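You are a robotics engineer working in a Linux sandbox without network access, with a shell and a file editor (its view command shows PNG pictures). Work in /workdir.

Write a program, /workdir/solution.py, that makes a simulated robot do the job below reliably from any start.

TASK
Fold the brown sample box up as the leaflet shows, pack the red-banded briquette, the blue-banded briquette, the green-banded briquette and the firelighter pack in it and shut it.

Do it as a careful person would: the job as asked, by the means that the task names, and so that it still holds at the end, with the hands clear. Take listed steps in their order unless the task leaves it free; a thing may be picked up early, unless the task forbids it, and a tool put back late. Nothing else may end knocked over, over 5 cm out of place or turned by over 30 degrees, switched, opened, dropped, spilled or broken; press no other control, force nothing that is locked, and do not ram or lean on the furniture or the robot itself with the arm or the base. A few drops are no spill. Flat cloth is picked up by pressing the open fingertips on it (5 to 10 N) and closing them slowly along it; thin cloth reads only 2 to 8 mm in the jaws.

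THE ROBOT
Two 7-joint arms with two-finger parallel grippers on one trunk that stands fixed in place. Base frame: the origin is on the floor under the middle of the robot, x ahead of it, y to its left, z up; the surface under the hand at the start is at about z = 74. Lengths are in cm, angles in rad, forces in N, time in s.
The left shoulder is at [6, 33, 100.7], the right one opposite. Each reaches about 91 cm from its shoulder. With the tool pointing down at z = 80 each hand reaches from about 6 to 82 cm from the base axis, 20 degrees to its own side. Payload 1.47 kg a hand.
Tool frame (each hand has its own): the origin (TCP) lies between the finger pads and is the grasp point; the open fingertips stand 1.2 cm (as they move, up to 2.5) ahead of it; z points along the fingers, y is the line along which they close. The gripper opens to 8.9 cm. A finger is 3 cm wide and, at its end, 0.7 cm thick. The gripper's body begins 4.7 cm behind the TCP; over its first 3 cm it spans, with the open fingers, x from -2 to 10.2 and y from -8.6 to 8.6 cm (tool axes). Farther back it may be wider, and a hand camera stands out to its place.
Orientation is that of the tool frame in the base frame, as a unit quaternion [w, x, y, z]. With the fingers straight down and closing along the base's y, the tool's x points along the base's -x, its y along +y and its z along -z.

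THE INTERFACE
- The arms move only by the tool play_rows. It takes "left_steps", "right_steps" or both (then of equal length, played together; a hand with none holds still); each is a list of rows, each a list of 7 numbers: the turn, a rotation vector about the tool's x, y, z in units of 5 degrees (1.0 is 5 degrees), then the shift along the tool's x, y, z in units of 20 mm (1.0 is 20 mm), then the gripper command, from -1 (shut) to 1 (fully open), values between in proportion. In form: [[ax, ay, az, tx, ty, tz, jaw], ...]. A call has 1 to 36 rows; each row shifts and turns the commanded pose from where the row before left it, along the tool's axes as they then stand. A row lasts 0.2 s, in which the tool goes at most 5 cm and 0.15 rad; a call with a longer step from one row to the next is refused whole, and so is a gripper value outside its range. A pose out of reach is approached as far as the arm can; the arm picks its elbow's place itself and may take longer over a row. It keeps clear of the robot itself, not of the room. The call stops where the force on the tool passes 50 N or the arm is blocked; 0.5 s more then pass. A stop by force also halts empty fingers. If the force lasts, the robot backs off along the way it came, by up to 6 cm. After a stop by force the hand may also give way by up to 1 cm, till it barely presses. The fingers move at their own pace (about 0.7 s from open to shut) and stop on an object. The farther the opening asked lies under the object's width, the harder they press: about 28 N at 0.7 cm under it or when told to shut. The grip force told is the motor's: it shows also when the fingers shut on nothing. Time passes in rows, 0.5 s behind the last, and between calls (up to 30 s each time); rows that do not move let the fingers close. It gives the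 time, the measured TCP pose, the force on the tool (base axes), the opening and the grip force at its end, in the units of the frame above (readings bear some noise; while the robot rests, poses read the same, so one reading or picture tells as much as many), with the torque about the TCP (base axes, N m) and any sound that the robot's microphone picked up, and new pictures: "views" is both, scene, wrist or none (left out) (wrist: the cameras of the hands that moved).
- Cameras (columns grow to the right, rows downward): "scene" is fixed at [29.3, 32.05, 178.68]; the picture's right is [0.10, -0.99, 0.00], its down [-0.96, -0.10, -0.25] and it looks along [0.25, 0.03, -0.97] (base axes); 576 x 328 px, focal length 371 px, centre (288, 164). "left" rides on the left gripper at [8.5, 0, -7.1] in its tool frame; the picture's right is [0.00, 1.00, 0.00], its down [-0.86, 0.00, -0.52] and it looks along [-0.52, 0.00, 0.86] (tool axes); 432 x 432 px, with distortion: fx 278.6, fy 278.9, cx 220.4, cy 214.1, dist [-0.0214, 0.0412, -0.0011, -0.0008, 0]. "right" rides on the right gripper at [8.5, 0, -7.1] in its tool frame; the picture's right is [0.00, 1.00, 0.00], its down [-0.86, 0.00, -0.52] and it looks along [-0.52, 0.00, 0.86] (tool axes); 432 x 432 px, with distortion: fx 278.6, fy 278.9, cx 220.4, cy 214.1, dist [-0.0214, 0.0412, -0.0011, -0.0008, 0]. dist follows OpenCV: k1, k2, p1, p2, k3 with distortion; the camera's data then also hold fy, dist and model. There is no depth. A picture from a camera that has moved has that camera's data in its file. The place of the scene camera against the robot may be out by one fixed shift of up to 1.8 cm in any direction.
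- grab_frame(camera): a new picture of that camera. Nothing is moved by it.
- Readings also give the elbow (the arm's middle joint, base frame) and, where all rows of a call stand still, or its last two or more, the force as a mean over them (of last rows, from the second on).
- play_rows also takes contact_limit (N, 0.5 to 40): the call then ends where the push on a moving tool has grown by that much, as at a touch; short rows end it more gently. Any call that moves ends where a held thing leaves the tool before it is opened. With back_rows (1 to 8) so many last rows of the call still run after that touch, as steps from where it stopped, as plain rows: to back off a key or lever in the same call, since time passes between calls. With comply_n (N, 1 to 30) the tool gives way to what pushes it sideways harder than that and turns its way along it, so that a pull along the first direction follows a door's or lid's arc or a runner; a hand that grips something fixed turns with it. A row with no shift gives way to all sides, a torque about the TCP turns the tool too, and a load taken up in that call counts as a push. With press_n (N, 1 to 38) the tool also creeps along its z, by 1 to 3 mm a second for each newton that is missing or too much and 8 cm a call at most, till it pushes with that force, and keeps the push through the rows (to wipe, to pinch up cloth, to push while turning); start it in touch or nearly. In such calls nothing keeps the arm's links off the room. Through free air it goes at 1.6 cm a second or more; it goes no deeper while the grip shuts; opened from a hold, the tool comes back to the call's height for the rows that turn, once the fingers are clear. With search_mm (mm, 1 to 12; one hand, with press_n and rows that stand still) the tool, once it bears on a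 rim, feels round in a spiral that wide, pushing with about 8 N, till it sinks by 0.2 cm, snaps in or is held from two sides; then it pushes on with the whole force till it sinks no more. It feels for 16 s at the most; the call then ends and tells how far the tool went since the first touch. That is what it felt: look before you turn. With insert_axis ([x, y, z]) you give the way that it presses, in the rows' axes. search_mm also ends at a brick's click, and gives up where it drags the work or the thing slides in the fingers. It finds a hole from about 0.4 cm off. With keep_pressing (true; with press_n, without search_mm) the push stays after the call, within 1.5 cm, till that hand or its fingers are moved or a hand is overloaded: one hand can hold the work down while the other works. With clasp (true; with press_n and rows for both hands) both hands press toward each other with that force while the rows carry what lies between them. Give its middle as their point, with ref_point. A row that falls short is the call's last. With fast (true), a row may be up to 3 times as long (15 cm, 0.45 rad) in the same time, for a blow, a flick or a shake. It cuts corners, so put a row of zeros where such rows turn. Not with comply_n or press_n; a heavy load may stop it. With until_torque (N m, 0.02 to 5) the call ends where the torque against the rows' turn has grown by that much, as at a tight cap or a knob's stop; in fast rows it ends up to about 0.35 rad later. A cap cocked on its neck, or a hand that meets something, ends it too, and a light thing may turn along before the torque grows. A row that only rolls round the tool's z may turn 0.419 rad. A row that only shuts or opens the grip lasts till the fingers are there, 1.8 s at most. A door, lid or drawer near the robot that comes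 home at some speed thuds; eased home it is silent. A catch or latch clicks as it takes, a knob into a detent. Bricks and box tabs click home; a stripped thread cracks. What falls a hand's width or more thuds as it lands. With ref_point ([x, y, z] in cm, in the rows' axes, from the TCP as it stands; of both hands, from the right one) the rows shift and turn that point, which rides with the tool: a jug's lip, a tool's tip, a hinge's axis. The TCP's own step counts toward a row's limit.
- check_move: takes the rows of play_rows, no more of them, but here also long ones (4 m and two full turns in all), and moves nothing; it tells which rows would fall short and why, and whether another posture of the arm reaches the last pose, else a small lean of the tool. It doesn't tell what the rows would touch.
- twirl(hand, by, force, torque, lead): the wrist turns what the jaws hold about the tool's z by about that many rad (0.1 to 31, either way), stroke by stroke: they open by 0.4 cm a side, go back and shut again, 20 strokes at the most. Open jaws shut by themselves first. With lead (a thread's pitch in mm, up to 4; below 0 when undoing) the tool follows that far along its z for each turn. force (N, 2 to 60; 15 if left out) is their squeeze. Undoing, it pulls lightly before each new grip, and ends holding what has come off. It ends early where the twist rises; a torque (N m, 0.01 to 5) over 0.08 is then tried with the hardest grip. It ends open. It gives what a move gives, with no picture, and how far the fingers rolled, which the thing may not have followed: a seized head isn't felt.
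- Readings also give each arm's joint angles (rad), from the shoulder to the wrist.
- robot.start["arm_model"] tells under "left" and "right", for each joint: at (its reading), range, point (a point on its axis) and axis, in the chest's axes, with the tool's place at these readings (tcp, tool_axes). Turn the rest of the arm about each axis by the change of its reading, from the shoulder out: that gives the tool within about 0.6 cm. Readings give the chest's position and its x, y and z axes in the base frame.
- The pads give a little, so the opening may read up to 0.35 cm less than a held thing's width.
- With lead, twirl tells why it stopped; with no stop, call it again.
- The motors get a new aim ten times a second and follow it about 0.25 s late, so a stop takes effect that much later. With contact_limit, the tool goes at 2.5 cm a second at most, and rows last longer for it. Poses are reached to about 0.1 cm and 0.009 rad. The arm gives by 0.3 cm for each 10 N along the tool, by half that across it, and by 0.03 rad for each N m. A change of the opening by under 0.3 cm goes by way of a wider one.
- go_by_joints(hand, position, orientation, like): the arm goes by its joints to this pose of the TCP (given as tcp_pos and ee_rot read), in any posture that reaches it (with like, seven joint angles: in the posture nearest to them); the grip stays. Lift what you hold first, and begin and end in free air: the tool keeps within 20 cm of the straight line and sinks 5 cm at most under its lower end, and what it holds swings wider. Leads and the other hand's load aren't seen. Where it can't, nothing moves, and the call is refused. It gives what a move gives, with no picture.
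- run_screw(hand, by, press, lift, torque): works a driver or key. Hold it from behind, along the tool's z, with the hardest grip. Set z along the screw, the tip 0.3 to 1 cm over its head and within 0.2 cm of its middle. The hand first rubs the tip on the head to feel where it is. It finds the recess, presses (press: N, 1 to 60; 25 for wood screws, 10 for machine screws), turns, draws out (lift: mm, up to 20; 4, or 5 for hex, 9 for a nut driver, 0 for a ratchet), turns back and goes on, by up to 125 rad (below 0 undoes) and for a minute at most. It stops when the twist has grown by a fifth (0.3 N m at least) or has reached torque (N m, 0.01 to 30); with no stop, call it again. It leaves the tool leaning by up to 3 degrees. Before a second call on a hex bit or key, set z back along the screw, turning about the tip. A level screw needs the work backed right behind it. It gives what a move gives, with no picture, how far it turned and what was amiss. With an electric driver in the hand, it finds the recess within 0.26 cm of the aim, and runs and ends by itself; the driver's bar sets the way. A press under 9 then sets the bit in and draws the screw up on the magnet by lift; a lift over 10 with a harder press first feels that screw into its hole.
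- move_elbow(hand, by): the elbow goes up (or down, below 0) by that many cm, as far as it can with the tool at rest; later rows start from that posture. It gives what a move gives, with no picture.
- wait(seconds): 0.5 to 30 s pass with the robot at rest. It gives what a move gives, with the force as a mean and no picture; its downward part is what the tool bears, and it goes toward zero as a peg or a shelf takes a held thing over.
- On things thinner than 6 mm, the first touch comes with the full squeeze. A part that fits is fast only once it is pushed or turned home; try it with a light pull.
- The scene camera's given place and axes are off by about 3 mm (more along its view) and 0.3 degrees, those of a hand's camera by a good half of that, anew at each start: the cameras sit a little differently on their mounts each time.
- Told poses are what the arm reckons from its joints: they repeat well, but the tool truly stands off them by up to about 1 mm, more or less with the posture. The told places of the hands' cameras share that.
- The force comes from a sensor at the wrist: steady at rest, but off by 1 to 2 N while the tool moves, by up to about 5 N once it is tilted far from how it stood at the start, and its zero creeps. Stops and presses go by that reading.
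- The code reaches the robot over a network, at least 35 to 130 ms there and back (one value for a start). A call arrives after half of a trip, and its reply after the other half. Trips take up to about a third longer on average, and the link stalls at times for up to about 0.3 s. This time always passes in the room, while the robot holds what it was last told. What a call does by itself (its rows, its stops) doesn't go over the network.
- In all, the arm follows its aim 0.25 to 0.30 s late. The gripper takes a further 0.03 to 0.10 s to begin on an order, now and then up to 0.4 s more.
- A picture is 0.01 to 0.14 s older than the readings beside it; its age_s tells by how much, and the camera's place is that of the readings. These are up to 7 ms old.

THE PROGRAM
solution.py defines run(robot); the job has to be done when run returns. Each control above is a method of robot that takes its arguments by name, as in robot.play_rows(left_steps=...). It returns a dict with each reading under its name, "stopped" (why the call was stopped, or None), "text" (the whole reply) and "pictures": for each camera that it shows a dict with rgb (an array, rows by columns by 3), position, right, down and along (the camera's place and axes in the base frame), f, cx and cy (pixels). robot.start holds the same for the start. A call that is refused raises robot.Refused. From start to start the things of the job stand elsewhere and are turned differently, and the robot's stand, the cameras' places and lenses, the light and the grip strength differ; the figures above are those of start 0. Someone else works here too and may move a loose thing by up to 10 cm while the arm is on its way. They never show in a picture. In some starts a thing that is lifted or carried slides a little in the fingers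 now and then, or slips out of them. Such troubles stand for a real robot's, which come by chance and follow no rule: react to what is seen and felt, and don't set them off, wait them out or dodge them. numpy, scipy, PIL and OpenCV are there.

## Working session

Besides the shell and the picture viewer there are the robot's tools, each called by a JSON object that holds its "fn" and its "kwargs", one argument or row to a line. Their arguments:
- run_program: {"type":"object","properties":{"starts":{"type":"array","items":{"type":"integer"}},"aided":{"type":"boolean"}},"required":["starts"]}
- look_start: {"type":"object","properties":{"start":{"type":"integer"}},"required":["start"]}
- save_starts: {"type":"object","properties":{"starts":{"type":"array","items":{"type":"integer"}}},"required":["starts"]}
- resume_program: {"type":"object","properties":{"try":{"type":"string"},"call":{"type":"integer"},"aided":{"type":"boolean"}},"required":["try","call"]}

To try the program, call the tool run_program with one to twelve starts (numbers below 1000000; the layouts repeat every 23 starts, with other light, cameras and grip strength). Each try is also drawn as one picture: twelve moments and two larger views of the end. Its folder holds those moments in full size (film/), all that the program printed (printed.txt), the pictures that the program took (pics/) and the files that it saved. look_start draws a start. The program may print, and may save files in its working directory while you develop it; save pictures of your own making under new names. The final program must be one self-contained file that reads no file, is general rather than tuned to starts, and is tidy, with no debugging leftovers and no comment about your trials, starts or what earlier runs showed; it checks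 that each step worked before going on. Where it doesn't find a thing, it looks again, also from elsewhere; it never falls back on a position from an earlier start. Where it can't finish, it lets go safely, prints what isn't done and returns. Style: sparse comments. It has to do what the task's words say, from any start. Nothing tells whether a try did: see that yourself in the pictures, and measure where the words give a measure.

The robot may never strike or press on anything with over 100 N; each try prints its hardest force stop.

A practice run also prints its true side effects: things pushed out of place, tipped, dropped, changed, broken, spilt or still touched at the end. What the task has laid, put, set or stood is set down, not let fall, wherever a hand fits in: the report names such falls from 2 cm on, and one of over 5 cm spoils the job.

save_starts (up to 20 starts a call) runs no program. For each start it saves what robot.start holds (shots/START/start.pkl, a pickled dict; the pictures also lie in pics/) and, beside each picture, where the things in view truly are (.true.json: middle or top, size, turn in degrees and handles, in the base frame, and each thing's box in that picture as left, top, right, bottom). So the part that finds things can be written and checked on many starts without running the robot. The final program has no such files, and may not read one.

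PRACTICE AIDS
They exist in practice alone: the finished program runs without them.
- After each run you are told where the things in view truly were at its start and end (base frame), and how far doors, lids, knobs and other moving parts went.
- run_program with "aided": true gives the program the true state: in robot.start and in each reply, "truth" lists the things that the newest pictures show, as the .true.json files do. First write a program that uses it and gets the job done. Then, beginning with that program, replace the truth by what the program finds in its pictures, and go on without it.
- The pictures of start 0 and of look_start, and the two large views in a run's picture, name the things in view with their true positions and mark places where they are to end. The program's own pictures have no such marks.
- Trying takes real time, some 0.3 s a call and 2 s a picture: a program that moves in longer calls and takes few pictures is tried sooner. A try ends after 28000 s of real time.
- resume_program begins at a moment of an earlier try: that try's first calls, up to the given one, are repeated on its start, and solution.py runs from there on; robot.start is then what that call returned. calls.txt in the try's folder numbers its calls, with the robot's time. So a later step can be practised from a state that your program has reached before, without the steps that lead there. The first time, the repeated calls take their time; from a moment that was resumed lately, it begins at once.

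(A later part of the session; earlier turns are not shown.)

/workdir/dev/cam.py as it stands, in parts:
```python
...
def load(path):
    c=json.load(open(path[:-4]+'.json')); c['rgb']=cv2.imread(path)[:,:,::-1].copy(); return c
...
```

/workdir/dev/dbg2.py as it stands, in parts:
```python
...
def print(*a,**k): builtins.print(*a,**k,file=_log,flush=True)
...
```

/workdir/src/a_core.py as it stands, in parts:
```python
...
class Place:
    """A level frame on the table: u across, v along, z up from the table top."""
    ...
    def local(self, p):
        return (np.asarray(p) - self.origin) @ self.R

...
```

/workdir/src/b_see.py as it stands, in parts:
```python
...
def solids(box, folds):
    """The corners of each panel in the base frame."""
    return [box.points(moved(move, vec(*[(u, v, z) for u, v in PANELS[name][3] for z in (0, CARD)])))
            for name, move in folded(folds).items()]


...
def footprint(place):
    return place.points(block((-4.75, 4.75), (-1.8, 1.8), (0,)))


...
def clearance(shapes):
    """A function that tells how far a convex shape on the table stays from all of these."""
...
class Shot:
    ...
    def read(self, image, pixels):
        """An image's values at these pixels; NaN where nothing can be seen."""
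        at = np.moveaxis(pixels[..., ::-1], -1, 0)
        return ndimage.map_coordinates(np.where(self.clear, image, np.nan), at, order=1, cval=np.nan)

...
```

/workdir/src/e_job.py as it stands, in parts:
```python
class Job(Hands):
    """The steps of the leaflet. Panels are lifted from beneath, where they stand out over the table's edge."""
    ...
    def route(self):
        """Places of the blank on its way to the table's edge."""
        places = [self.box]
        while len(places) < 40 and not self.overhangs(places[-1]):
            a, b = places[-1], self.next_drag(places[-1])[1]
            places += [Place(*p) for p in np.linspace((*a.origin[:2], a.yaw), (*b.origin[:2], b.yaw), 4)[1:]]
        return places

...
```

```bash
cd /workdir && sed -n 216,430p src/e_job.py; cat dev/build.sh dev/dbg2.py dev/log.sh dev/final.sh dev/v6.py
```

```text
        self.look(worker, 14 * s, 2)

        def at(v, z, width, out=0.4):
            return self.box.pose((s * (10.3 + out - width / 2), v, z), self.box.tool(-UP, (0, 1, 0)), (0, 0, tip_reach(width)), width)

        self.arms.travel(worker, at(10.8, 6.5, 3.5), 10)
        self.arms.ease(worker, at(10.8, 2.4, 3.5))
        self.arms.move(worker, at(3, 2.4, 3.5), *[at(3, 2.4, width, 0.05) for width in (3, 2.5, 2, *[1.5] * 6)], step=1.2)
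        self.arms.move(worker, *[at(3, 2.4, width) for width in (2.5, 3.5, 4.5, 4.5)], at(3, 7, 4.5), step=1.5)
        self.check(worker, 14 * s, 2, name, 91, 80)
        self.fast.add(name)

    def bring(self, name):
        """Carries the box by its front wall, the lid lifted and swinging round to the right."""
        goal = self.station(name)
        for _ in range(4):
            self.park("right")
            if self.holding["left"] != "front wall":
                self.look("left", 0, 2)
                self.pinch("left", "front wall", (0, -7.07), (-1, 0, 0), 4)
            if not self.is_at(name, 0.3, 0.5, 1.0):
                self.carry("left", goal, wrap(goal.yaw - self.box.yaw + 90) - 90, 12, carrying=True)
            self.look("right", -16, 6, width=0)
            if self.is_at(name, 0.7):
                return
        raise Trouble("the box does not follow the hand")

    def hook(self, t, edge, radius, depth, clear=0.0):
        """The waypoint for the right fingertip under the edge of the lid, with the back wall at this angle."""
        tilt = ramp(t, (30, 48), (60, 60))
        R = self.box.tool((sin(tilt), 0, -cos(tilt)), (0, -1, 0))
        corner = TIP + (1.5, 1.2 * np.sign(R[2, 1]), -depth)
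        return self.box.pose((-edge - clear, 7.4 + radius * cos(t), radius * sin(t)), R, corner, 0)

    def raise_back_wall(self, name):
        """Tips the box so that a finger gets under the lid, and swings the back wall up."""
        self.bring(name)
        arms, box, edge = self.arms, self.box, 9.85 if "left wing" in self.folds else 13.5
        (p, R), front = arms.pose("left"), box.point(0, -7.55, 0)

        def tipped(angle):
            tilt = turn(box.way(1, 0, 0), angle)
            return front + tilt @ (p - front) + min(0.5, angle / 10) * UP, tilt @ R

        def at(t, clear=0.0):
            return self.hook(t, edge, 9.2, ramp(t, (30, 3.2), (60, 2.5)), clear)

        arms.travel("right", at(30, 4), 16)
        arms.move("left", tipped(6), tipped(12), step=1, carrying=True)
        arms.ease("right", at(30))
        arms.move("left", tipped(6), tipped(0), step=1, spin=3)
        arms.rest("left", 7, press_n=14, keep_pressing=True)
        self.folds["back wall"] = 33
        arms.move("right", *[at(t) for t in (*range(35, 96, 5), 96, 96, 96, 89, 82, 75)], at(70, 1.5), at(70, 4.5), step=2)
        self.check("right", -16, 8, "back wall", 33, 15)

    def hold_lid(self, hand):
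        """Lays the lid down on the table again and holds it there."""
        u, start = -5 if hand == "right" else 4, self.folds["back wall"] + 12
        if self.holding[hand] == "press":
            return

        def at(t):
            where = u, 7.4 + 10 * cos(t) - 0.6 * sin(t), CARD + 10 * sin(t) + 0.6 * cos(t)
            return self.box.pose(where, self.box.tool((ramp(t, (0, 0), (40, -0.07 * u)), 0, -1), (np.sign(u), 0, 0)), TIP, 0)

        self.release(hand)
        self.arms.travel(hand, at(start + 15), 20)
        self.arms.move(hand, *[at(t) for t in np.linspace(start, 0, int(start / 7) + 2)], step=1.5)
        self.holding[hand], self.folds["back wall"] = "press", 0.1
        self.arms.rest(hand, 9, press_n=22, keep_pressing=True)

    def ready_lid(self, s):
        """One hand holds the lid down and the other, on this side of the box, looks at it."""
        worker, holder = sided(-s)
        if not self.is_at("wings", 0.9, 2.5, 3):
            self.bring("wings")
        if self.holding[holder] != "press":
            if self.holding[worker] == "press":
                self.park(worker)
            self.hold_lid(holder)
        self.release(worker)
        self.look(worker, 16 * s, 14, width=0)
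        return worker

    def fold_wing(self, s):
        worker, name = self.ready_lid(s), f"{SIDE[s]} wing"
        wing = Flap(self.box, (9.68 * s, 23.5, CARD / 2), (s, 0, 0), 4.15, (0, -1, 0))

        def at(t, clear=0.0):
            return wing.finger(t, ramp(t, (70, 30), (140, 15)), ramp(t, (60, 2.2), (100, 1.1)), ramp(t, (60, 0), (110, 4.7)), clear)

        self.enter(worker, at(0, 0.7))
        self.arms.move(worker, *[at(t, -0.2 * (t < 60)) for t in (*range(0, 61, 6), *range(67, 136, 8), 142, 150, 158, 165)], step=0.9)
        self.arms.move(worker, *[at(170)] * 6)
        self.folds[name] = 89
        self.arms.move(worker, *[at(t) for t in (150, 130, 110, 90)], (at(80)[0] + self.box.way(2 * s, 0, 3), None), step=1.5)
        self.check(worker, 14 * s, 16, name, 89, 78)

    def fold_flap(self):
        worker = self.ready_lid(-1)
        flap = Flap(self.box, (-5, 26.18, CARD / 2), (0, 1, 0), 3.97, (1, 0, 0))

        def at(t, clear=0.0):
            return flap.finger(t, ramp(t, (90, 24), (140, 15)), ramp(t, (60, 2.2), (100, 1.1)), 0, clear)

        self.enter(worker, at(0, 0.7))
        self.arms.move(worker, *[at(t, -0.2 * (t < 60)) for t in (*range(0, 61, 6), *range(67, 148, 8), 148, 148, 148)], step=0.9)
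        self.folds["flap"] = 69
        self.arms.move(worker, *[at(t) for t in (128, 108, 88, 68)], (at(55)[0] + self.box.way(0, 1, 4), None), step=1.5)
        self.check(worker, -16, 20, "flap", 69, 50)

    def in_box(self, name):
        if name not in self.items or name == self.carried:
            return False
        u, v, _ = np.abs(self.box.local(self.items[name].origin))
        return u < 9 and v < 5.5

    def pack(self, name):
        """Lays a thing in the widest gap, rolling its neighbours aside to make room for the fingers."""
        self.park("right")
        self.release("left")
        if not self.in_box(name):
            if not self.still_carried():
                self.pick(name)
            spans = sorted((u.min(), u.max()) for u in (
                self.box.local(footprint(self.items[other]))[:, 0] for other in ITEMS if self.in_box(other)))
            gaps = list(zip([-10] + [high for _, high in spans], [low for low, _ in spans] + [10]))
            count = int(np.argmax([high - low for low, high in gaps]))
            slot = -6.4 + 3.65 * count
            entry = min(max(gaps[count][0] + 3.3, slot), gaps[count][1] - 3.55)
            self.arms.travel("left", (self.box.point(20, 0.2, 10), downward(self.box.yaw - 90)), 10, carrying=True)
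            self.put(Place(*self.box.point(slot, 0.2, 0)[:2], self.box.yaw - 90), CARD, (entry - slot, -0.75) if count else ())
        if name not in self.note_items(self.look("left", 0, 6, height=20, width=OPEN)) or not self.in_box(name):
            del self.items[name]
            raise Trouble(f"the {name} is not seen in the box")

    def shut(self):
        """Swings the lid over against the left hand, which then tucks the flap in."""
        self.release("left")
        self.look("left", 0, 6, height=20, width=OPEN)
        arms, box = self.arms, self.box
        corners = vec(*[(x, s * y, z) for x in (-1.5, 1.5) for s in (-1, 1) for y, z in ((0.6, 0), (1.2, -1.05))])

        def stop(clear):
            return box.pose((-2, -7.6 - clear, 4), box.tool((0, sin(20), -cos(20)), (0, -1, 0)), (-1.5, 0, 1.2), OPEN)

        def tuck(v):
            return box.pose((-0.5, v, 5.55), box.tool(-UP, (0, -1, 0)), (-1.5, 0, 1.2), OPEN)

        def back(t, clear=0.0):
            return self.hook(t, 9.85, ramp(t, (30, 9.2), (70, 12.9)), ramp(t, (30, 3.2), (60, 2.8)), clear)

        def lid(t, depth=0.0):
            along, tilt, out = ramp(t, (23, 5.5), (90, 8)), ramp(t, (40, 52), (70, 60)), vec(0, sin(t), cos(t))
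            R = box.tool((sin(tilt), 0, -cos(tilt)), (0, -1, 0))
            off = CARD / 2 - depth - np.min(corners @ R.T @ box.way(out))
            return box.pose((-7, 7.4 - along * cos(t), 5.07 + along * sin(t)) + off * out, R, TIP, 0)

        arms.travel("left", stop(1.5), 10)
        arms.move("left", stop(0), step=1)
        arms.travel("right", back(22, 4), 16)
        arms.ease("right", back(22))
        arms.move("right", *[back(t) for t in range(27, 86, 5)], step=2.2)
        self.folds.update({"back wall": 90, "lid": 90, "flap": 90})
        arms.move("right", *[lid(t) for t in (*range(90, 29, -5), 26, 23, 23)], step=0.6)
        arms.move("left", stop(1), tuck(-9.8), step=2)
        arms.move("left", tuck(-6.1), tuck(-6.1), step=0.3)
        for angles, v in (((20, 17, 15), -6.2), ((13, 11, 9), -6.7), ((6, 3), -7.5)):
            if stopped := arms.play({"right": arms.path("right", [lid(t) for t in angles], 0.3), "left": arms.path("left", [tuck(v)])}):
                raise Trouble(stopped)
        arms.shift("left", box.way(0, -2, 1), step=1)
        arms.move("right", lid(0), *[lid(0, 0.8)] * 4, step=0.2)
        arms.shift("right", 9 * UP, step=1)
        self.park("left")
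        self.check("right", -14, 0, "lid", 90, 85, yaw=-90, height=17, width=OPEN)

    def steps(self):
        return [("laying out the blank", self.lay_out), *[("measuring the blank", partial(self.measure, hand)) for hand in HANDS],
                *[(f"the {SIDE[s]} side", partial(self.fold_side, s)) for s in (1, -1)],
                *[(f"the {SIDE[s]} {word} ear", partial(self.fold_ear, s, end))
                  for s in (-1, 1) for end, word in ((1, "back"), (-1, "front"))],
                ("the front wall", self.roll_front_wall), ("the tabs", self.lock_tabs),
                *[(f"squaring the {SIDE[s]} back ear", partial(self.set_back_ear, s)) for s in (1, -1)],
                ("the back wall", partial(self.raise_back_wall, "wings")),
                *[(f"the {SIDE[s]} wing", partial(self.fold_wing, s)) for s in (1, -1)], ("the flap", self.fold_flap),
                ("raising the lid", partial(self.raise_back_wall, "pack")),
                *[(f"packing the {name}", partial(self.pack, name)) for name in ITEMS], ("shutting the lid", self.shut)]

    def attempt(self, step):
        """Does a step; after trouble, takes the hands away, looks at the box and begins that step again."""
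        for tries in range(4):
            try:
                if tries:
                    self.withdraw()
                    self.look("left", 0, 4, [name for name in self.folds if name not in self.fast], height=27)
                return step()
            except (Trouble, self.arms.robot.Refused) as trouble:
                reason = str(trouble)
                print("Trouble:", reason)
        raise Trouble(reason)


def run(robot):
    job = Job(robot)
    todo = job.steps()
    try:
        job.survey()
        while todo:
            job.attempt(todo[0][1])
            del todo[0]
    except (Trouble, robot.Refused) as trouble:
        print(f"Stopped: {trouble}. Not done: {', '.join(title for title, _ in todo)}.")
    if job.table:
        job.withdraw()
#!/bin/bash
# build.sh LAST [VERBOSE [run-prefix step]]
cd /workdir; python3 - "$@" <<'P'
import sys,glob,json,re
a=sys.argv[1:]; s=''.join(open(f).read() for f in sorted(glob.glob('src/*.py'))); S=None
if len(a)>2:
    d=glob.glob(f'runs/{a[2]}*')[0]; S=[x for x in map(json.loads,open(d+'/states.txt')) if x['step']==int(a[3])][0]
    c=[l.rstrip() for l in open(d+'/calls.txt') if re.search(r'\b%.1f\b'%S['clock'],l)]; print(d,S['clock'],c)
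open('solution.py','w').write(s+f"\nLAST={a[0]}; VERBOSE={a[1] if len(a)>1 else 0}; STATE={S!r}\n"+open('dev/dbg2.py').read())
P
python3 -m py_compile solution.py; date

import builtins, pickle, time, warnings
warnings.simplefilter('ignore')
_log=open('log.txt','w')
np.set_printoptions(precision=2, suppress=True, linewidth=200)
def print(*a,**k): builtins.print(*a,**k,file=_log,flush=True)
SH={'right side':'RS','left side':'LS','right front ear':'RFE','left front ear':'LFE','right back ear':'RBE','left back ear':'LBE','front wall':'FW','wall top':'WT','inner wall':'IW','back wall':'BW','lid':'LID','lid flap':'FLAP','left lid wing':'LW','right lid wing':'RW'}
MY={**SH,'flap':'FLAP','left wing':'LW','right wing':'RW'}
TR={}; JOB=[None]; OLD={}
def clock(): return f"{JOB[0].arms.last['clock']:.0f}s"
def truebox():
    b=TR.get('brown sample box')
    if not b: return None
    A=[(0,0)];B=[b['centre'][:2]]
    return Place(*b['centre'][:2],b['yaw'])
def tr(tag='',all=False):
    a=JOB[0].arms; o=[]; b=TR.get('brown sample box')
    if b: o.append(f"box({b['centre'][0]},{b['centre'][1]},{b['yaw']:.0f}"+(f" tilt{b['tilt']}" if b['tilt'] else '')+')')
    for k,v in SH.items():
        t=TR.get('brown sample box '+k)
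        if t and abs(t['now']-(0 if all else OLD.get(v,0)))>=2.5: o.append(f"{v}={t['now']:.0f}"); OLD[v]=t['now']
    for h in HANDS:
        f=a.force(h)
        if np.linalg.norm(f)>2: o.append(h[0]+'F'+str(np.round(f@JOB[0].box.R if JOB[0].box else f).astype(int)))
    print(clock(),tag,' '.join(o))
_note=Arms.note
def note(self,reply):
    _note(self,reply)
    for t in reply.get('truth',[]):
        o=TR.get(t['name'])
        if o and t['name'] in ITEMS and JOB[0].carried!=t['name'] and np.linalg.norm(np.subtract(o['centre'],t['centre']))>1: print(clock(),'   MOVED',t['name'],o['centre'],t['centre'])
        TR[t['name']]=t
    m=re.findall(r'[^.\n]*(?:lick|hud|rack|sound|hear)[^.\n]*',reply['text'])
    if m or (reply['stopped'] and 'as much as was asked' not in reply['stopped']): print('   >>',(reply['stopped'] or '')[:110],m)
Arms.note=note
_play=Arms.play
def play(self,paths,*x,**o):
    s=_play(self,paths,*x,**o)
    f=sys._getframe(1)
    while f.f_code.co_name in ('move','shift','rest','ease','touch'): f=f.f_back
    if VERBOSE and f.f_code.co_name not in ('travel','release'): tr(f'    {f.f_code.co_name}:{f.f_lineno} '+'+'.join(h[0]+f' w{self.width(h):.1f}' for h in paths)+(' STOP' if s else ''))
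    if s and 'short' in s:
        print('   SHORT',s,'|',self.last['text'][-200:].replace('\n',' | '))
        for h,p in paths.items():
            print('   ',h,self.pose(h)[0],np.degrees(self.last[h+'_joint angles']).round(),'goal',p[-1][0])
            try: print('   CHECK',self.robot.check_move(**{h+'_steps':self.rows(h,p[-1:])})['text'][:300])
            except Exception as e: print(e)
    return s
import sys
Arms.play=play
_st=Arms.straighten
def st(self,hand,p,R):
    q=self.joints(hand); t=self.last['clock']; _st(self,hand,p,R); miss=np.linalg.norm(p-self.pose(hand)[0])
    if self.last['clock']-t>3.5 or miss>.5: print('   straighten',hand,np.degrees(q).round(),'->',np.degrees(self.joints(hand)).round(),f"{self.last['clock']-t:.1f}s miss {miss:.1f}")
Arms.straighten=st
_F=Fit.__init__; LASTFIT=[None]
def F(self,*a,**k):
    _F(self,*a,**k)
    if LASTFIT[0] is None or self.hits>LASTFIT[0].hits: LASTFIT[0]=self
Fit.__init__=F
def state(j): return dict(table=j.table and (*j.table.origin[:2],j.table.yaw),box=j.box and (*j.box.origin[:2],j.box.yaw),white=j.white is not None and j.white.tolist(),folds=j.folds,fast=sorted(j.fast),items={k:(*p.origin[:2],p.yaw) for k,p in j.items.items()},mounts={h:m.tolist() for h,m in j.mounts.items()},holding=j.holding,carried=j.carried,gap=j.arms.gap,pressed=j.arms.pressed,clicks=j.arms.heard.count('click'),clock=j.arms.last['clock'])
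import json
def dump(o): return json.dumps(o,default=float)
_fit=Sight.fit; N=[0]
def fit(self,shot,creases=()):
    LASTFIT[0]=None; before=state(self); before=json.loads(dump(before)); t=time.time(); ok=_fit(self,shot,creases); f=LASTFIT[0]; tb=truebox(); N[0]+=1
    e='' if tb is None else np.r_[tb.local(f.box.origin)[:2],wrap(f.box.yaw-tb.yaw)]
    fo=' '.join(f"{MY[k]}={v:.0f}"+(f"/{TR[q]['now']:.0f}" if (q:='brown sample box '+{v:k for k,v in SH.items()}[MY[k]]) in TR else '') for k,v in f.folds.items() if k not in self.fast)
    print(clock(),f'  fit#{N[0]}','OK' if ok else 'UNSURE',self.table.local(f.box.origin)[:2].round(1),round(f.box.yaw,1),'err',e,f.hits,round(f.share,2),fo,f'{time.time()-t:.1f}s' if time.time()-t>1.5 else '')
    ok2,jpg=cv2.imencode('.png',np.asarray(shot.data['rgb'],np.uint8))
    pickle.dump(dict(data={k:v for k,v in shot.data.items() if k!='rgb'},png=jpg,clear=np.packbits(shot.clear),mount=shot.mount,before=before,after=json.loads(dump(state(self))),creases=list(creases),truth=dict(TR)),open(f'fit{N[0]}.pkl','wb'))
    return ok
Sight.fit=fit
_ni=Sight.note_items
def ni(self,shot):
    s=_ni(self,shot)
    print(clock(),'  items',*[n[:3]+(str(np.r_[self.items[n].local(vec(*TR[n]['centre']))[:2],wrap(self.items[n].yaw-TR[n]['yaw'],180)].round(1)) if n in TR else '')+(f'@{self.box.local(self.items[n].origin)[:2].round(1)}' if self.in_box(n) else '') for n in ITEMS if n in s])
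    return s
Sight.note_items=ni
def run(robot):
    job=JOB[0]=Job(robot); todo=job.steps(); first=0
    for t in robot.start.get('truth',[]): TR[t['name']]=t
    try:
        if STATE:
            S=STATE; first=S['step']; job.table,job.box=Place(*S['table']),Place(*S['box']); job.white=vec(*S['white']); job.folds,job.fast=S['folds'],set(S['fast'])
            job.items={k:Place(*p) for k,p in S['items'].items()}; job.holding,job.carried=S['holding'],S['carried']; job.arms.gap,job.arms.pressed=S['gap'],S['pressed']; job.arms.heard='click '*S['clicks']
            for h in HANDS: job.mounts[h][:]=S['mounts'][h]
        else:
            job.survey(); print('table',job.table.origin[:2],job.table.yaw,'box',job.box.origin[:2],job.box.yaw)
        for k,(title,step) in list(enumerate(todo))[first:LAST+1]:
            open('states.txt','a').write(dump({**state(job),'step':k})+'\n')
            tr(f'=== {k} {title}',True)
            job.attempt(step)
            if k==2: print('mounts',*job.mounts.values(),'table',job.table.origin[:2],job.table.yaw)
        open('states.txt','a').write(dump({**state(job),'step':k+1})+'\n')
        tr('=== DONE',True)
    except (Trouble,robot.Refused) as t:
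        tr(f'=== GAVE UP {t}',True)
    if LAST>=len(todo)-1: job.withdraw(); tr('end',True)
#!/bin/bash
# log.sh [n last runs]
cd /workdir; date; for d in $(ls -d runs/* | sort -t/ -k2 -n | tail -${1:-1}); do echo "## $d"; grep -E "${G:-.}" $d/log.txt | sed -E '/===/ s/ (RS|LS|LFE|RFE|FW|WT|IW|LBE|RBE)=(8[5-9]|9[0-5])\b//g' | cut -c1-${W:-200} | tail -${T:-300}; tail -2 $d/printed.txt 2>/dev/null | cut -c1-200; done
#!/bin/bash
cd /workdir; cat src/*.py > solution.py; python3 -m py_compile solution.py; wc -l solution.py; date
import pickle,json,sys,glob,warnings; warnings.simplefilter('ignore')
for f in sorted(glob.glob('/workdir/src/*.py')): exec(open(f).read())
sys.path.insert(0,'/workdir/dev'); from cam import load
np.set_printoptions(precision=3,suppress=True,linewidth=200)
def mk(path,mount,w=8.9):
    c=load(path)
    for k in ('position','right','down','along'): c[k]=np.array(c[k])
    fr=np.array([c['right'],c['down'],c['along']]); T=np.array([[0,1,0],[-.857,0,-.515],[-.515,0,.857]]); R=fr.T@T; p=c['position']-R@(8.5,0,-7.1)
    s=Shot(c,mount); s.hide([p+k@R.T for k in gripper(w,False)]); return s
def wood(s,t): s.hide([t.points(block((x, x + 10), (-16, 0.3), (0,))) for x in range(-20, 60, 10)])
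def draw(shot,box,folds,sc=1.5,gain=1):
    im=cv2.resize(np.clip(shot.rgb*gain,0,255).astype(np.uint8),None,fx=sc,fy=sc,interpolation=cv2.INTER_CUBIC); m=cv2.resize(np.uint8(shot.clear),None,fx=sc,fy=sc)
    im[m==0]=im[m==0]*.6+(0,0,60)
    r=Rim(shot,box,folds); r.match(box,folds,3); px=shot.project(box.points(r.points(folds)))
    ok=r.found&(np.linalg.norm(px-r.edges,axis=1)<1.2)
    for p,o,v,f in zip(px,ok,r.visible,r.found):
        if v: cv2.circle(im,tuple(np.int32((p+.5)*sc*8-4)),10,(0,255,0) if o else (255,255,0) if f else (255,0,0),-1,cv2.LINE_AA,3)
    return im
def loadfit(path):
    d=pickle.load(open(path,'rb')); c=dict(d['data'],rgb=cv2.imdecode(d['png'],1)); s=Shot(c,np.array(d['mount'])); s.clear=np.unpackbits(d['clear'])[:432*432].reshape(432,432)>0; return s,d
def save(ims,cols):
    ims=ims+[ims[0]*0]*(-len(ims)%cols); cv2.imwrite('/workdir/tmp/m.png',np.vstack([np.hstack(ims[k:k+cols]) for k in range(0,len(ims),cols)])[...,::-1])
```

```bash
cd /workdir && ls tmp/*.py 2>/dev/null; ls runs | tail -5; python3 -c "
import pickle
L=pickle.load(open('tmp/lay.pkl','rb'))
print(type(L)); 
for k in (L if isinstance(L,dict) else range(len(L))): print(k,L[k])
" | cut -c1-330
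```

```text
tmp/c.py
041_start0
042_start0
042_start10
042_start3
043_start5
<class 'dict'>
0 (array([38.81829648, -3.69831904]), array([54.35989419, 17.65564548]), -95.08275471131272, [([46.5, 36.4], -24.0), ([53.5, 46.6], -35.0), ([66.3, 36.1], -9.0), ([70.2, 46.2], -40.0)])
1 (array([33.75999864, -8.89390743]), array([43.44451093, 14.29826814]), -87.5872354428998, [([45.7, 33.5], -168.0), ([41.9, 40.3], 3.0), ([55.9, 43.3], -123.0), ([69.2, 38.3], -142.0)])
2 (array([33.64571498, -4.00311966]), array([52.19774682, 15.71396239]), -69.96115074069395, [([39.8, 41.2], -179.0), ([51.2, 45.8], -114.0), ([55.3, 37.3], -2.0), ([69.2, 44.4], 160.0)])
3 (array([33.79431382, -8.99983625]), array([57.79853953,  9.81568533]), -62.60907596417758, [([66.0, 44.3], -70.0), ([48.4, 53.2], -37.0), ([39.6, 32.9], 89.0), ([47.4, 31.0], 115.0)])
4 (array([33.96103584, -9.02803369]), array([53.06450999,  6.20041375]), -107.73638461021893, [([47.2, 29.8], -3.0), ([40.9, 45.5], 52.0), ([63.8, 30.6], -13.0), ([50.7, 43.2], 96.0)])
5 (array([33.22734141, -9.22905069]), array([53.65744146,  6.81290851]), -95.66653705213635, [([41.2, 46.7], 137.0), ([70.8, 41.6], -82.0), ([52.3, 36.7], 144.0), ([62.9, 47.1], -75.0)])
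6 (array([33.95995071, -3.62305757]), array([47.60311151, 15.93796284]), -110.8909265420802, [([41.8, 37.1], 142.0), ([53.6, 53.5], 2.0), ([62.2, 59.4], 178.0), ([62.1, 40.7], -23.0)])
7 (array([33.25833324,  1.0696221 ]), array([53.2643229 , 24.08751872]), -57.08341485772125, [([42.2, 57.7], 113.0), ([57.1, 50.9], 162.0), ([42.1, 45.2], -94.0), ([69.5, 56.7], 10.0)])
8 (array([34.30763859, -4.02007682]), array([54.70173741, 13.27023302]), -125.06852294709806, [([42.4, 40.1], 172.0), ([44.6, 49.5], 17.0), ([62.6, 56.6], 106.0), ([66.0, 43.2], -90.0)])
9 (array([33.99205279, -8.92746055]), array([55.29375348,  5.95753122]), -116.80949579135823, [([41.4, 36.1], 53.0), ([41.5, 49.7], 172.0), ([59.5, 30.5], 5.0), ([52.8, 39.7], 95.0)])
10 (array([33.78140531,  0.78019246]), array([56.28703695, 20.02308013]), 102.01234560138808, [([51.5, 64.4], 103.0), ([42.8, 47.6], 103.0), ([52.4, 47.2], -72.0), ([62.8, 53.4], 173.0)])
11 (array([38.8103888 , -3.94836372]), array([56.9812749 , 14.99733663]), -97.51224156112752, [([50.7, 36.8], 174.0), ([74.7, 46.0], 32.0), ([63.1, 38.2], -131.0), ([60.7, 56.4], -33.0)])
12 (array([33.8011339 ,  1.18542565]), array([53.90298333, 17.99951599]), -104.66142230717892, [([44.2, 44.1], -69.0), ([43.0, 56.5], 147.0), ([72.3, 48.5], 103.0), ([58.6, 58.5], 13.0)])
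13 (array([33.67997036, -9.12970295]), array([46.66028232,  9.95709295]), -106.80222008344928, [([56.3, 31.4], -27.0), ([41.8, 36.3], -54.0), ([49.8, 49.1], -176.0), ([63.6, 44.3], 97.0)])
14 (array([38.67134924, -3.85545449]), array([55.5924221 , 18.11607631]), -127.14216795528257, [([66.0, 37.3], -63.0), ([45.7, 50.2], 88.0), ([67.5, 56.3], 169.0), ([54.3, 42.1], -142.0)])
15 (array([33.32024115, -9.22196204]), array([52.71788587,  9.51178769]), -128.28877042461602, [([50.6, 42.8], 160.0), ([50.9, 32.8], 115.0), ([67.0, 33.6], 6.0), ([39.3, 34.1], 69.0)])
16 (array([33.57867752, -8.79028334]), array([57.8072843 , 14.11932812]), -115.2760542548307, [([44.0, 33.4], 22.0), ([55.0, 48.6], -6.0), ([42.3, 48.9], -102.0), ([64.5, 36.8], -16.0)])
17 (array([33.99347144, -3.96627931]), array([52.02299966, 18.29644382]), -106.62540373341014, [([41.3, 37.4], 11.0), ([48.3, 51.9], -177.0), ([53.2, 37.5], 18.0), ([65.7, 43.3], 174.0)])
18 (array([34.00578392, -8.81334714]), array([58.12477275,  6.48763014]), -56.43352621020673, [([54.5, 48.5], -57.0), ([54.4, 33.1], -180.0), ([42.8, 40.2], -9.0), ([65.6, 37.9], -67.0)])
19 (array([33.55590509, -9.1714135 ]), array([53.39606777,  6.17636543]), -74.74132962177556, [([42.9, 32.7], 115.0), ([59.9, 52.1], 162.0), ([56.1, 35.0], 4.0), ([57.4, 44.1], -169.0)])
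20 (array([33.82333179, -9.00195524]), array([51.40990292, 11.08615291]), -108.070496393811, [([50.7, 49.1], 19.0), ([43.0, 35.4], -83.0), ([52.1, 33.1], -28.0), ([66.9, 48.4], -114.0)])
21 (array([33.84746592, -8.97552944]), array([52.68344704,  6.49497375]), -58.87874089829484, [([55.1, 32.8], 43.0), ([44.8, 40.4], -90.0), ([37.4, 31.2], 71.0), ([61.7, 41.2], -174.0)])
22 (array([33.12301263,  1.        ]), array([52.75430279, 20.34955383]), -99.97692051885731, [([44.3, 49.5], -73.0), ([54.1, 54.0], -64.0), ([57.1, 41.8], -2.0), ([67.5, 42.1], 82.0)])
```

```bash
cd /workdir && cat > dev/roll.py <<'E'
exec(open('/workdir/dev/v6.py').read())
L=pickle.load(open('/workdir/tmp/lay.pkl','rb'))
for k,(c,b,yaw,items) in L.items():
    j=Job.__new__(Job); j.table=Place(*c,0); j.box=Place(*b,yaw)
    r=j.route(); P=np.concatenate([j.table.local(np.concatenate(solids(p,{}))) for p in r]); 
    near=P[(P[:,0]>15)&(P[:,0]<38)]
    room=clearance([s for p in r[2:] for s in solids(p,{})])
    cl=[room(footprint(Place(*xy,a))) for xy,a in items]
    print(k,'drags',(len(r)-1)//3,'minY',P[:,1].min().round(1),'near shirts',near[:,1].min().round(1),'maxY',P[:,1].max().round(1),'maxx',(P[:,0].max()+c[0]).round(),'items',np.round(min(cl),1),' '.join(f"({j.table.local(p.origin)[0]:.0f},{j.table.local(p.origin)[1]:.0f},{p.yaw:.0f})" for p in r[::3]))
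E
python3 dev/roll.py
```

```text
0 drags 1 minY 3.3 near shirts 4.2 maxY 37.2 maxx 85.0 items 2.2 (16,21,-95) (4,18,-90)
1 drags 1 minY 3.5 near shirts 4.6 maxY 38.5 maxx 74.0 items 4.4 (10,23,-88) (4,19,-90)
2 drags 2 minY 1.9 near shirts 3.1 maxY 40.8 maxx 83.0 items 3.4 (19,20,-70) (5,19,-87) (4,18,-90)
3 drags 2 minY 0.5 near shirts 0.5 maxY 42.0 maxx 88.0 items 0.0 (24,19,-63) (10,20,-89) (4,18,-90)
4 drags 2 minY -5.2 near shirts -5.2 maxY 33.7 maxx 84.0 items 3.4 (19,15,-108) (7,18,-91) (4,19,-90)
5 drags 2 minY -0.0 near shirts 0.2 maxY 34.3 maxx 84.0 items 8.2 (20,16,-96) (9,19,-92) (4,18,-90)
6 drags 2 minY -1.8 near shirts -1.8 maxY 38.2 maxx 79.0 items 0.0 (14,20,-111) (4,23,-93) (4,18,-90)
7 drags 2 minY 0.3 near shirts 1.3 maxY 47.5 maxx 83.0 items 5.8 (20,23,-57) (10,16,-86) (4,18,-90)
8 drags 3 minY -7.7 near shirts -7.7 maxY 36.5 maxx 84.0 items 6.2 (20,17,-125) (3,19,-103) (5,20,-91) (4,18,-90)
9 drags 2 minY -8.2 near shirts -8.2 maxY 33.6 maxx 86.0 items 5.0 (21,15,-117) (6,16,-96) (4,19,-90)
10 drags 7 minY -3.7 near shirts -3.7 maxY 53.7 maxx 76.0 items 0.0 (23,19,102) (18,29,134) (10,34,162) (14,31,193) (16,33,221) (8,20,240) (5,24,267) (4,19,270)
11 drags 2 minY 1.9 near shirts 2.5 maxY 35.2 maxx 88.0 items 5.0 (18,19,-98) (7,17,-88) (4,19,-90)
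12 drags 2 minY -2.6 near shirts -1.6 maxY 34.0 maxx 85.0 items 4.2 (20,17,-105) (8,18,-90) (4,18,-90)
13 drags 2 minY -1.0 near shirts -1.0 maxY 36.6 maxx 78.0 items 2.2 (13,19,-107) (4,21,-92) (4,18,-90)
14 drags 3 minY -3.4 near shirts -3.4 maxY 45.1 maxx 85.0 items 0.0 (17,22,-127) (1,27,-110) (8,25,-94) (4,18,-90)
15 drags 3 minY -6.8 near shirts -6.8 maxY 41.0 maxx 81.0 items 0.0 (19,19,-128) (2,23,-109) (7,23,-93) (4,18,-90)
16 drags 2 minY 0.3 near shirts 2.0 maxY 41.1 maxx 89.0 items 2.0 (24,23,-115) (12,19,-90) (4,19,-90)
17 drags 2 minY 2.2 near shirts 2.2 maxY 39.7 maxx 83.0 items 3.0 (18,22,-107) (6,19,-91) (4,18,-90)
18 drags 2 minY -3.4 near shirts -3.4 maxY 40.0 maxx 88.0 items 5.5 (24,15,-56) (10,19,-87) (4,18,-90)
19 drags 2 minY -1.9 near shirts -1.1 maxY 34.9 maxx 85.0 items 3.2 (20,15,-75) (8,18,-90) (4,18,-90)
20 drags 2 minY -0.4 near shirts -0.4 maxY 37.7 maxx 83.0 items 5.0 (18,20,-108) (5,19,-92) (4,19,-90)
21 drags 3 minY -3.1 near shirts -3.0 maxY 39.6 maxx 83.0 items 1.6 (19,15,-59) (1,14,-77) (6,15,-88) (4,19,-90)
22 drags 2 minY 1.6 near shirts 2.3 maxY 35.9 maxx 84.0 items 4.4 (20,19,-100) (8,18,-90) (4,19,-90)
```

```bash
cd /workdir && python3 -c "
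import cv2,numpy as np,glob
ims=[cv2.imread(glob.glob(f'shots/{k}/pics/*scene.png')[0]) for k in (4,8,9,15)]
cv2.imwrite('tmp/m.png',np.vstack([np.hstack(ims[:2]),np.hstack(ims[2:])]))
"
```

```text
(no output)
```

View /workdir/tmp/m.png

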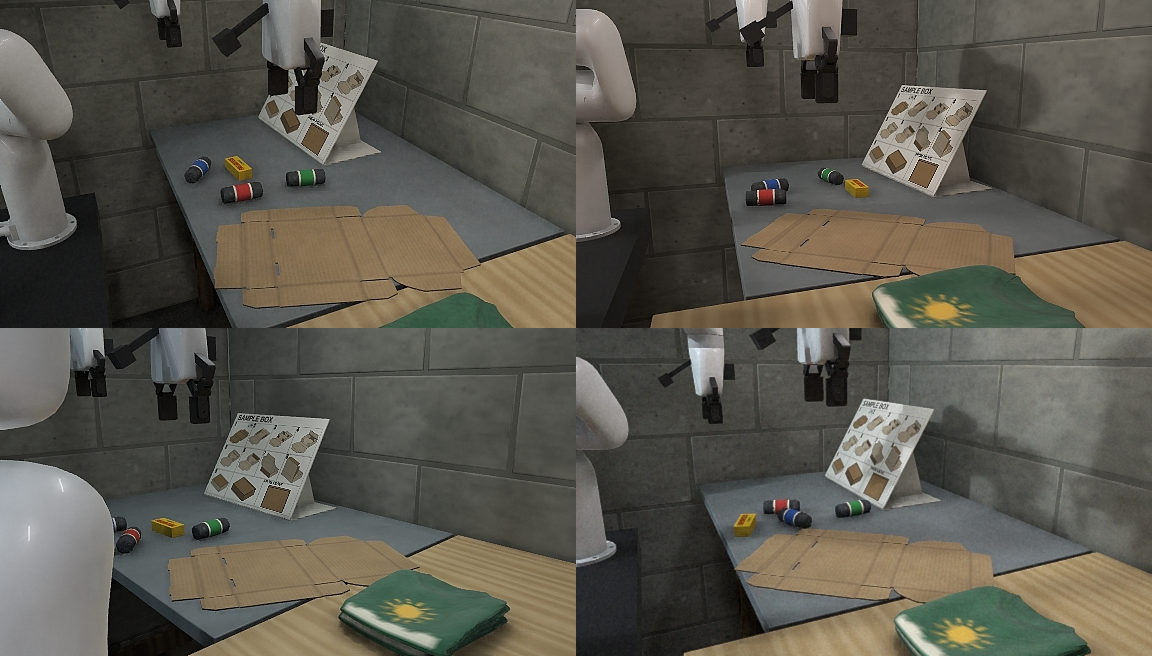

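```bash
cd /workdir && dev/build.sh 4
```

```text
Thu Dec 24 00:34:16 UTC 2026
```

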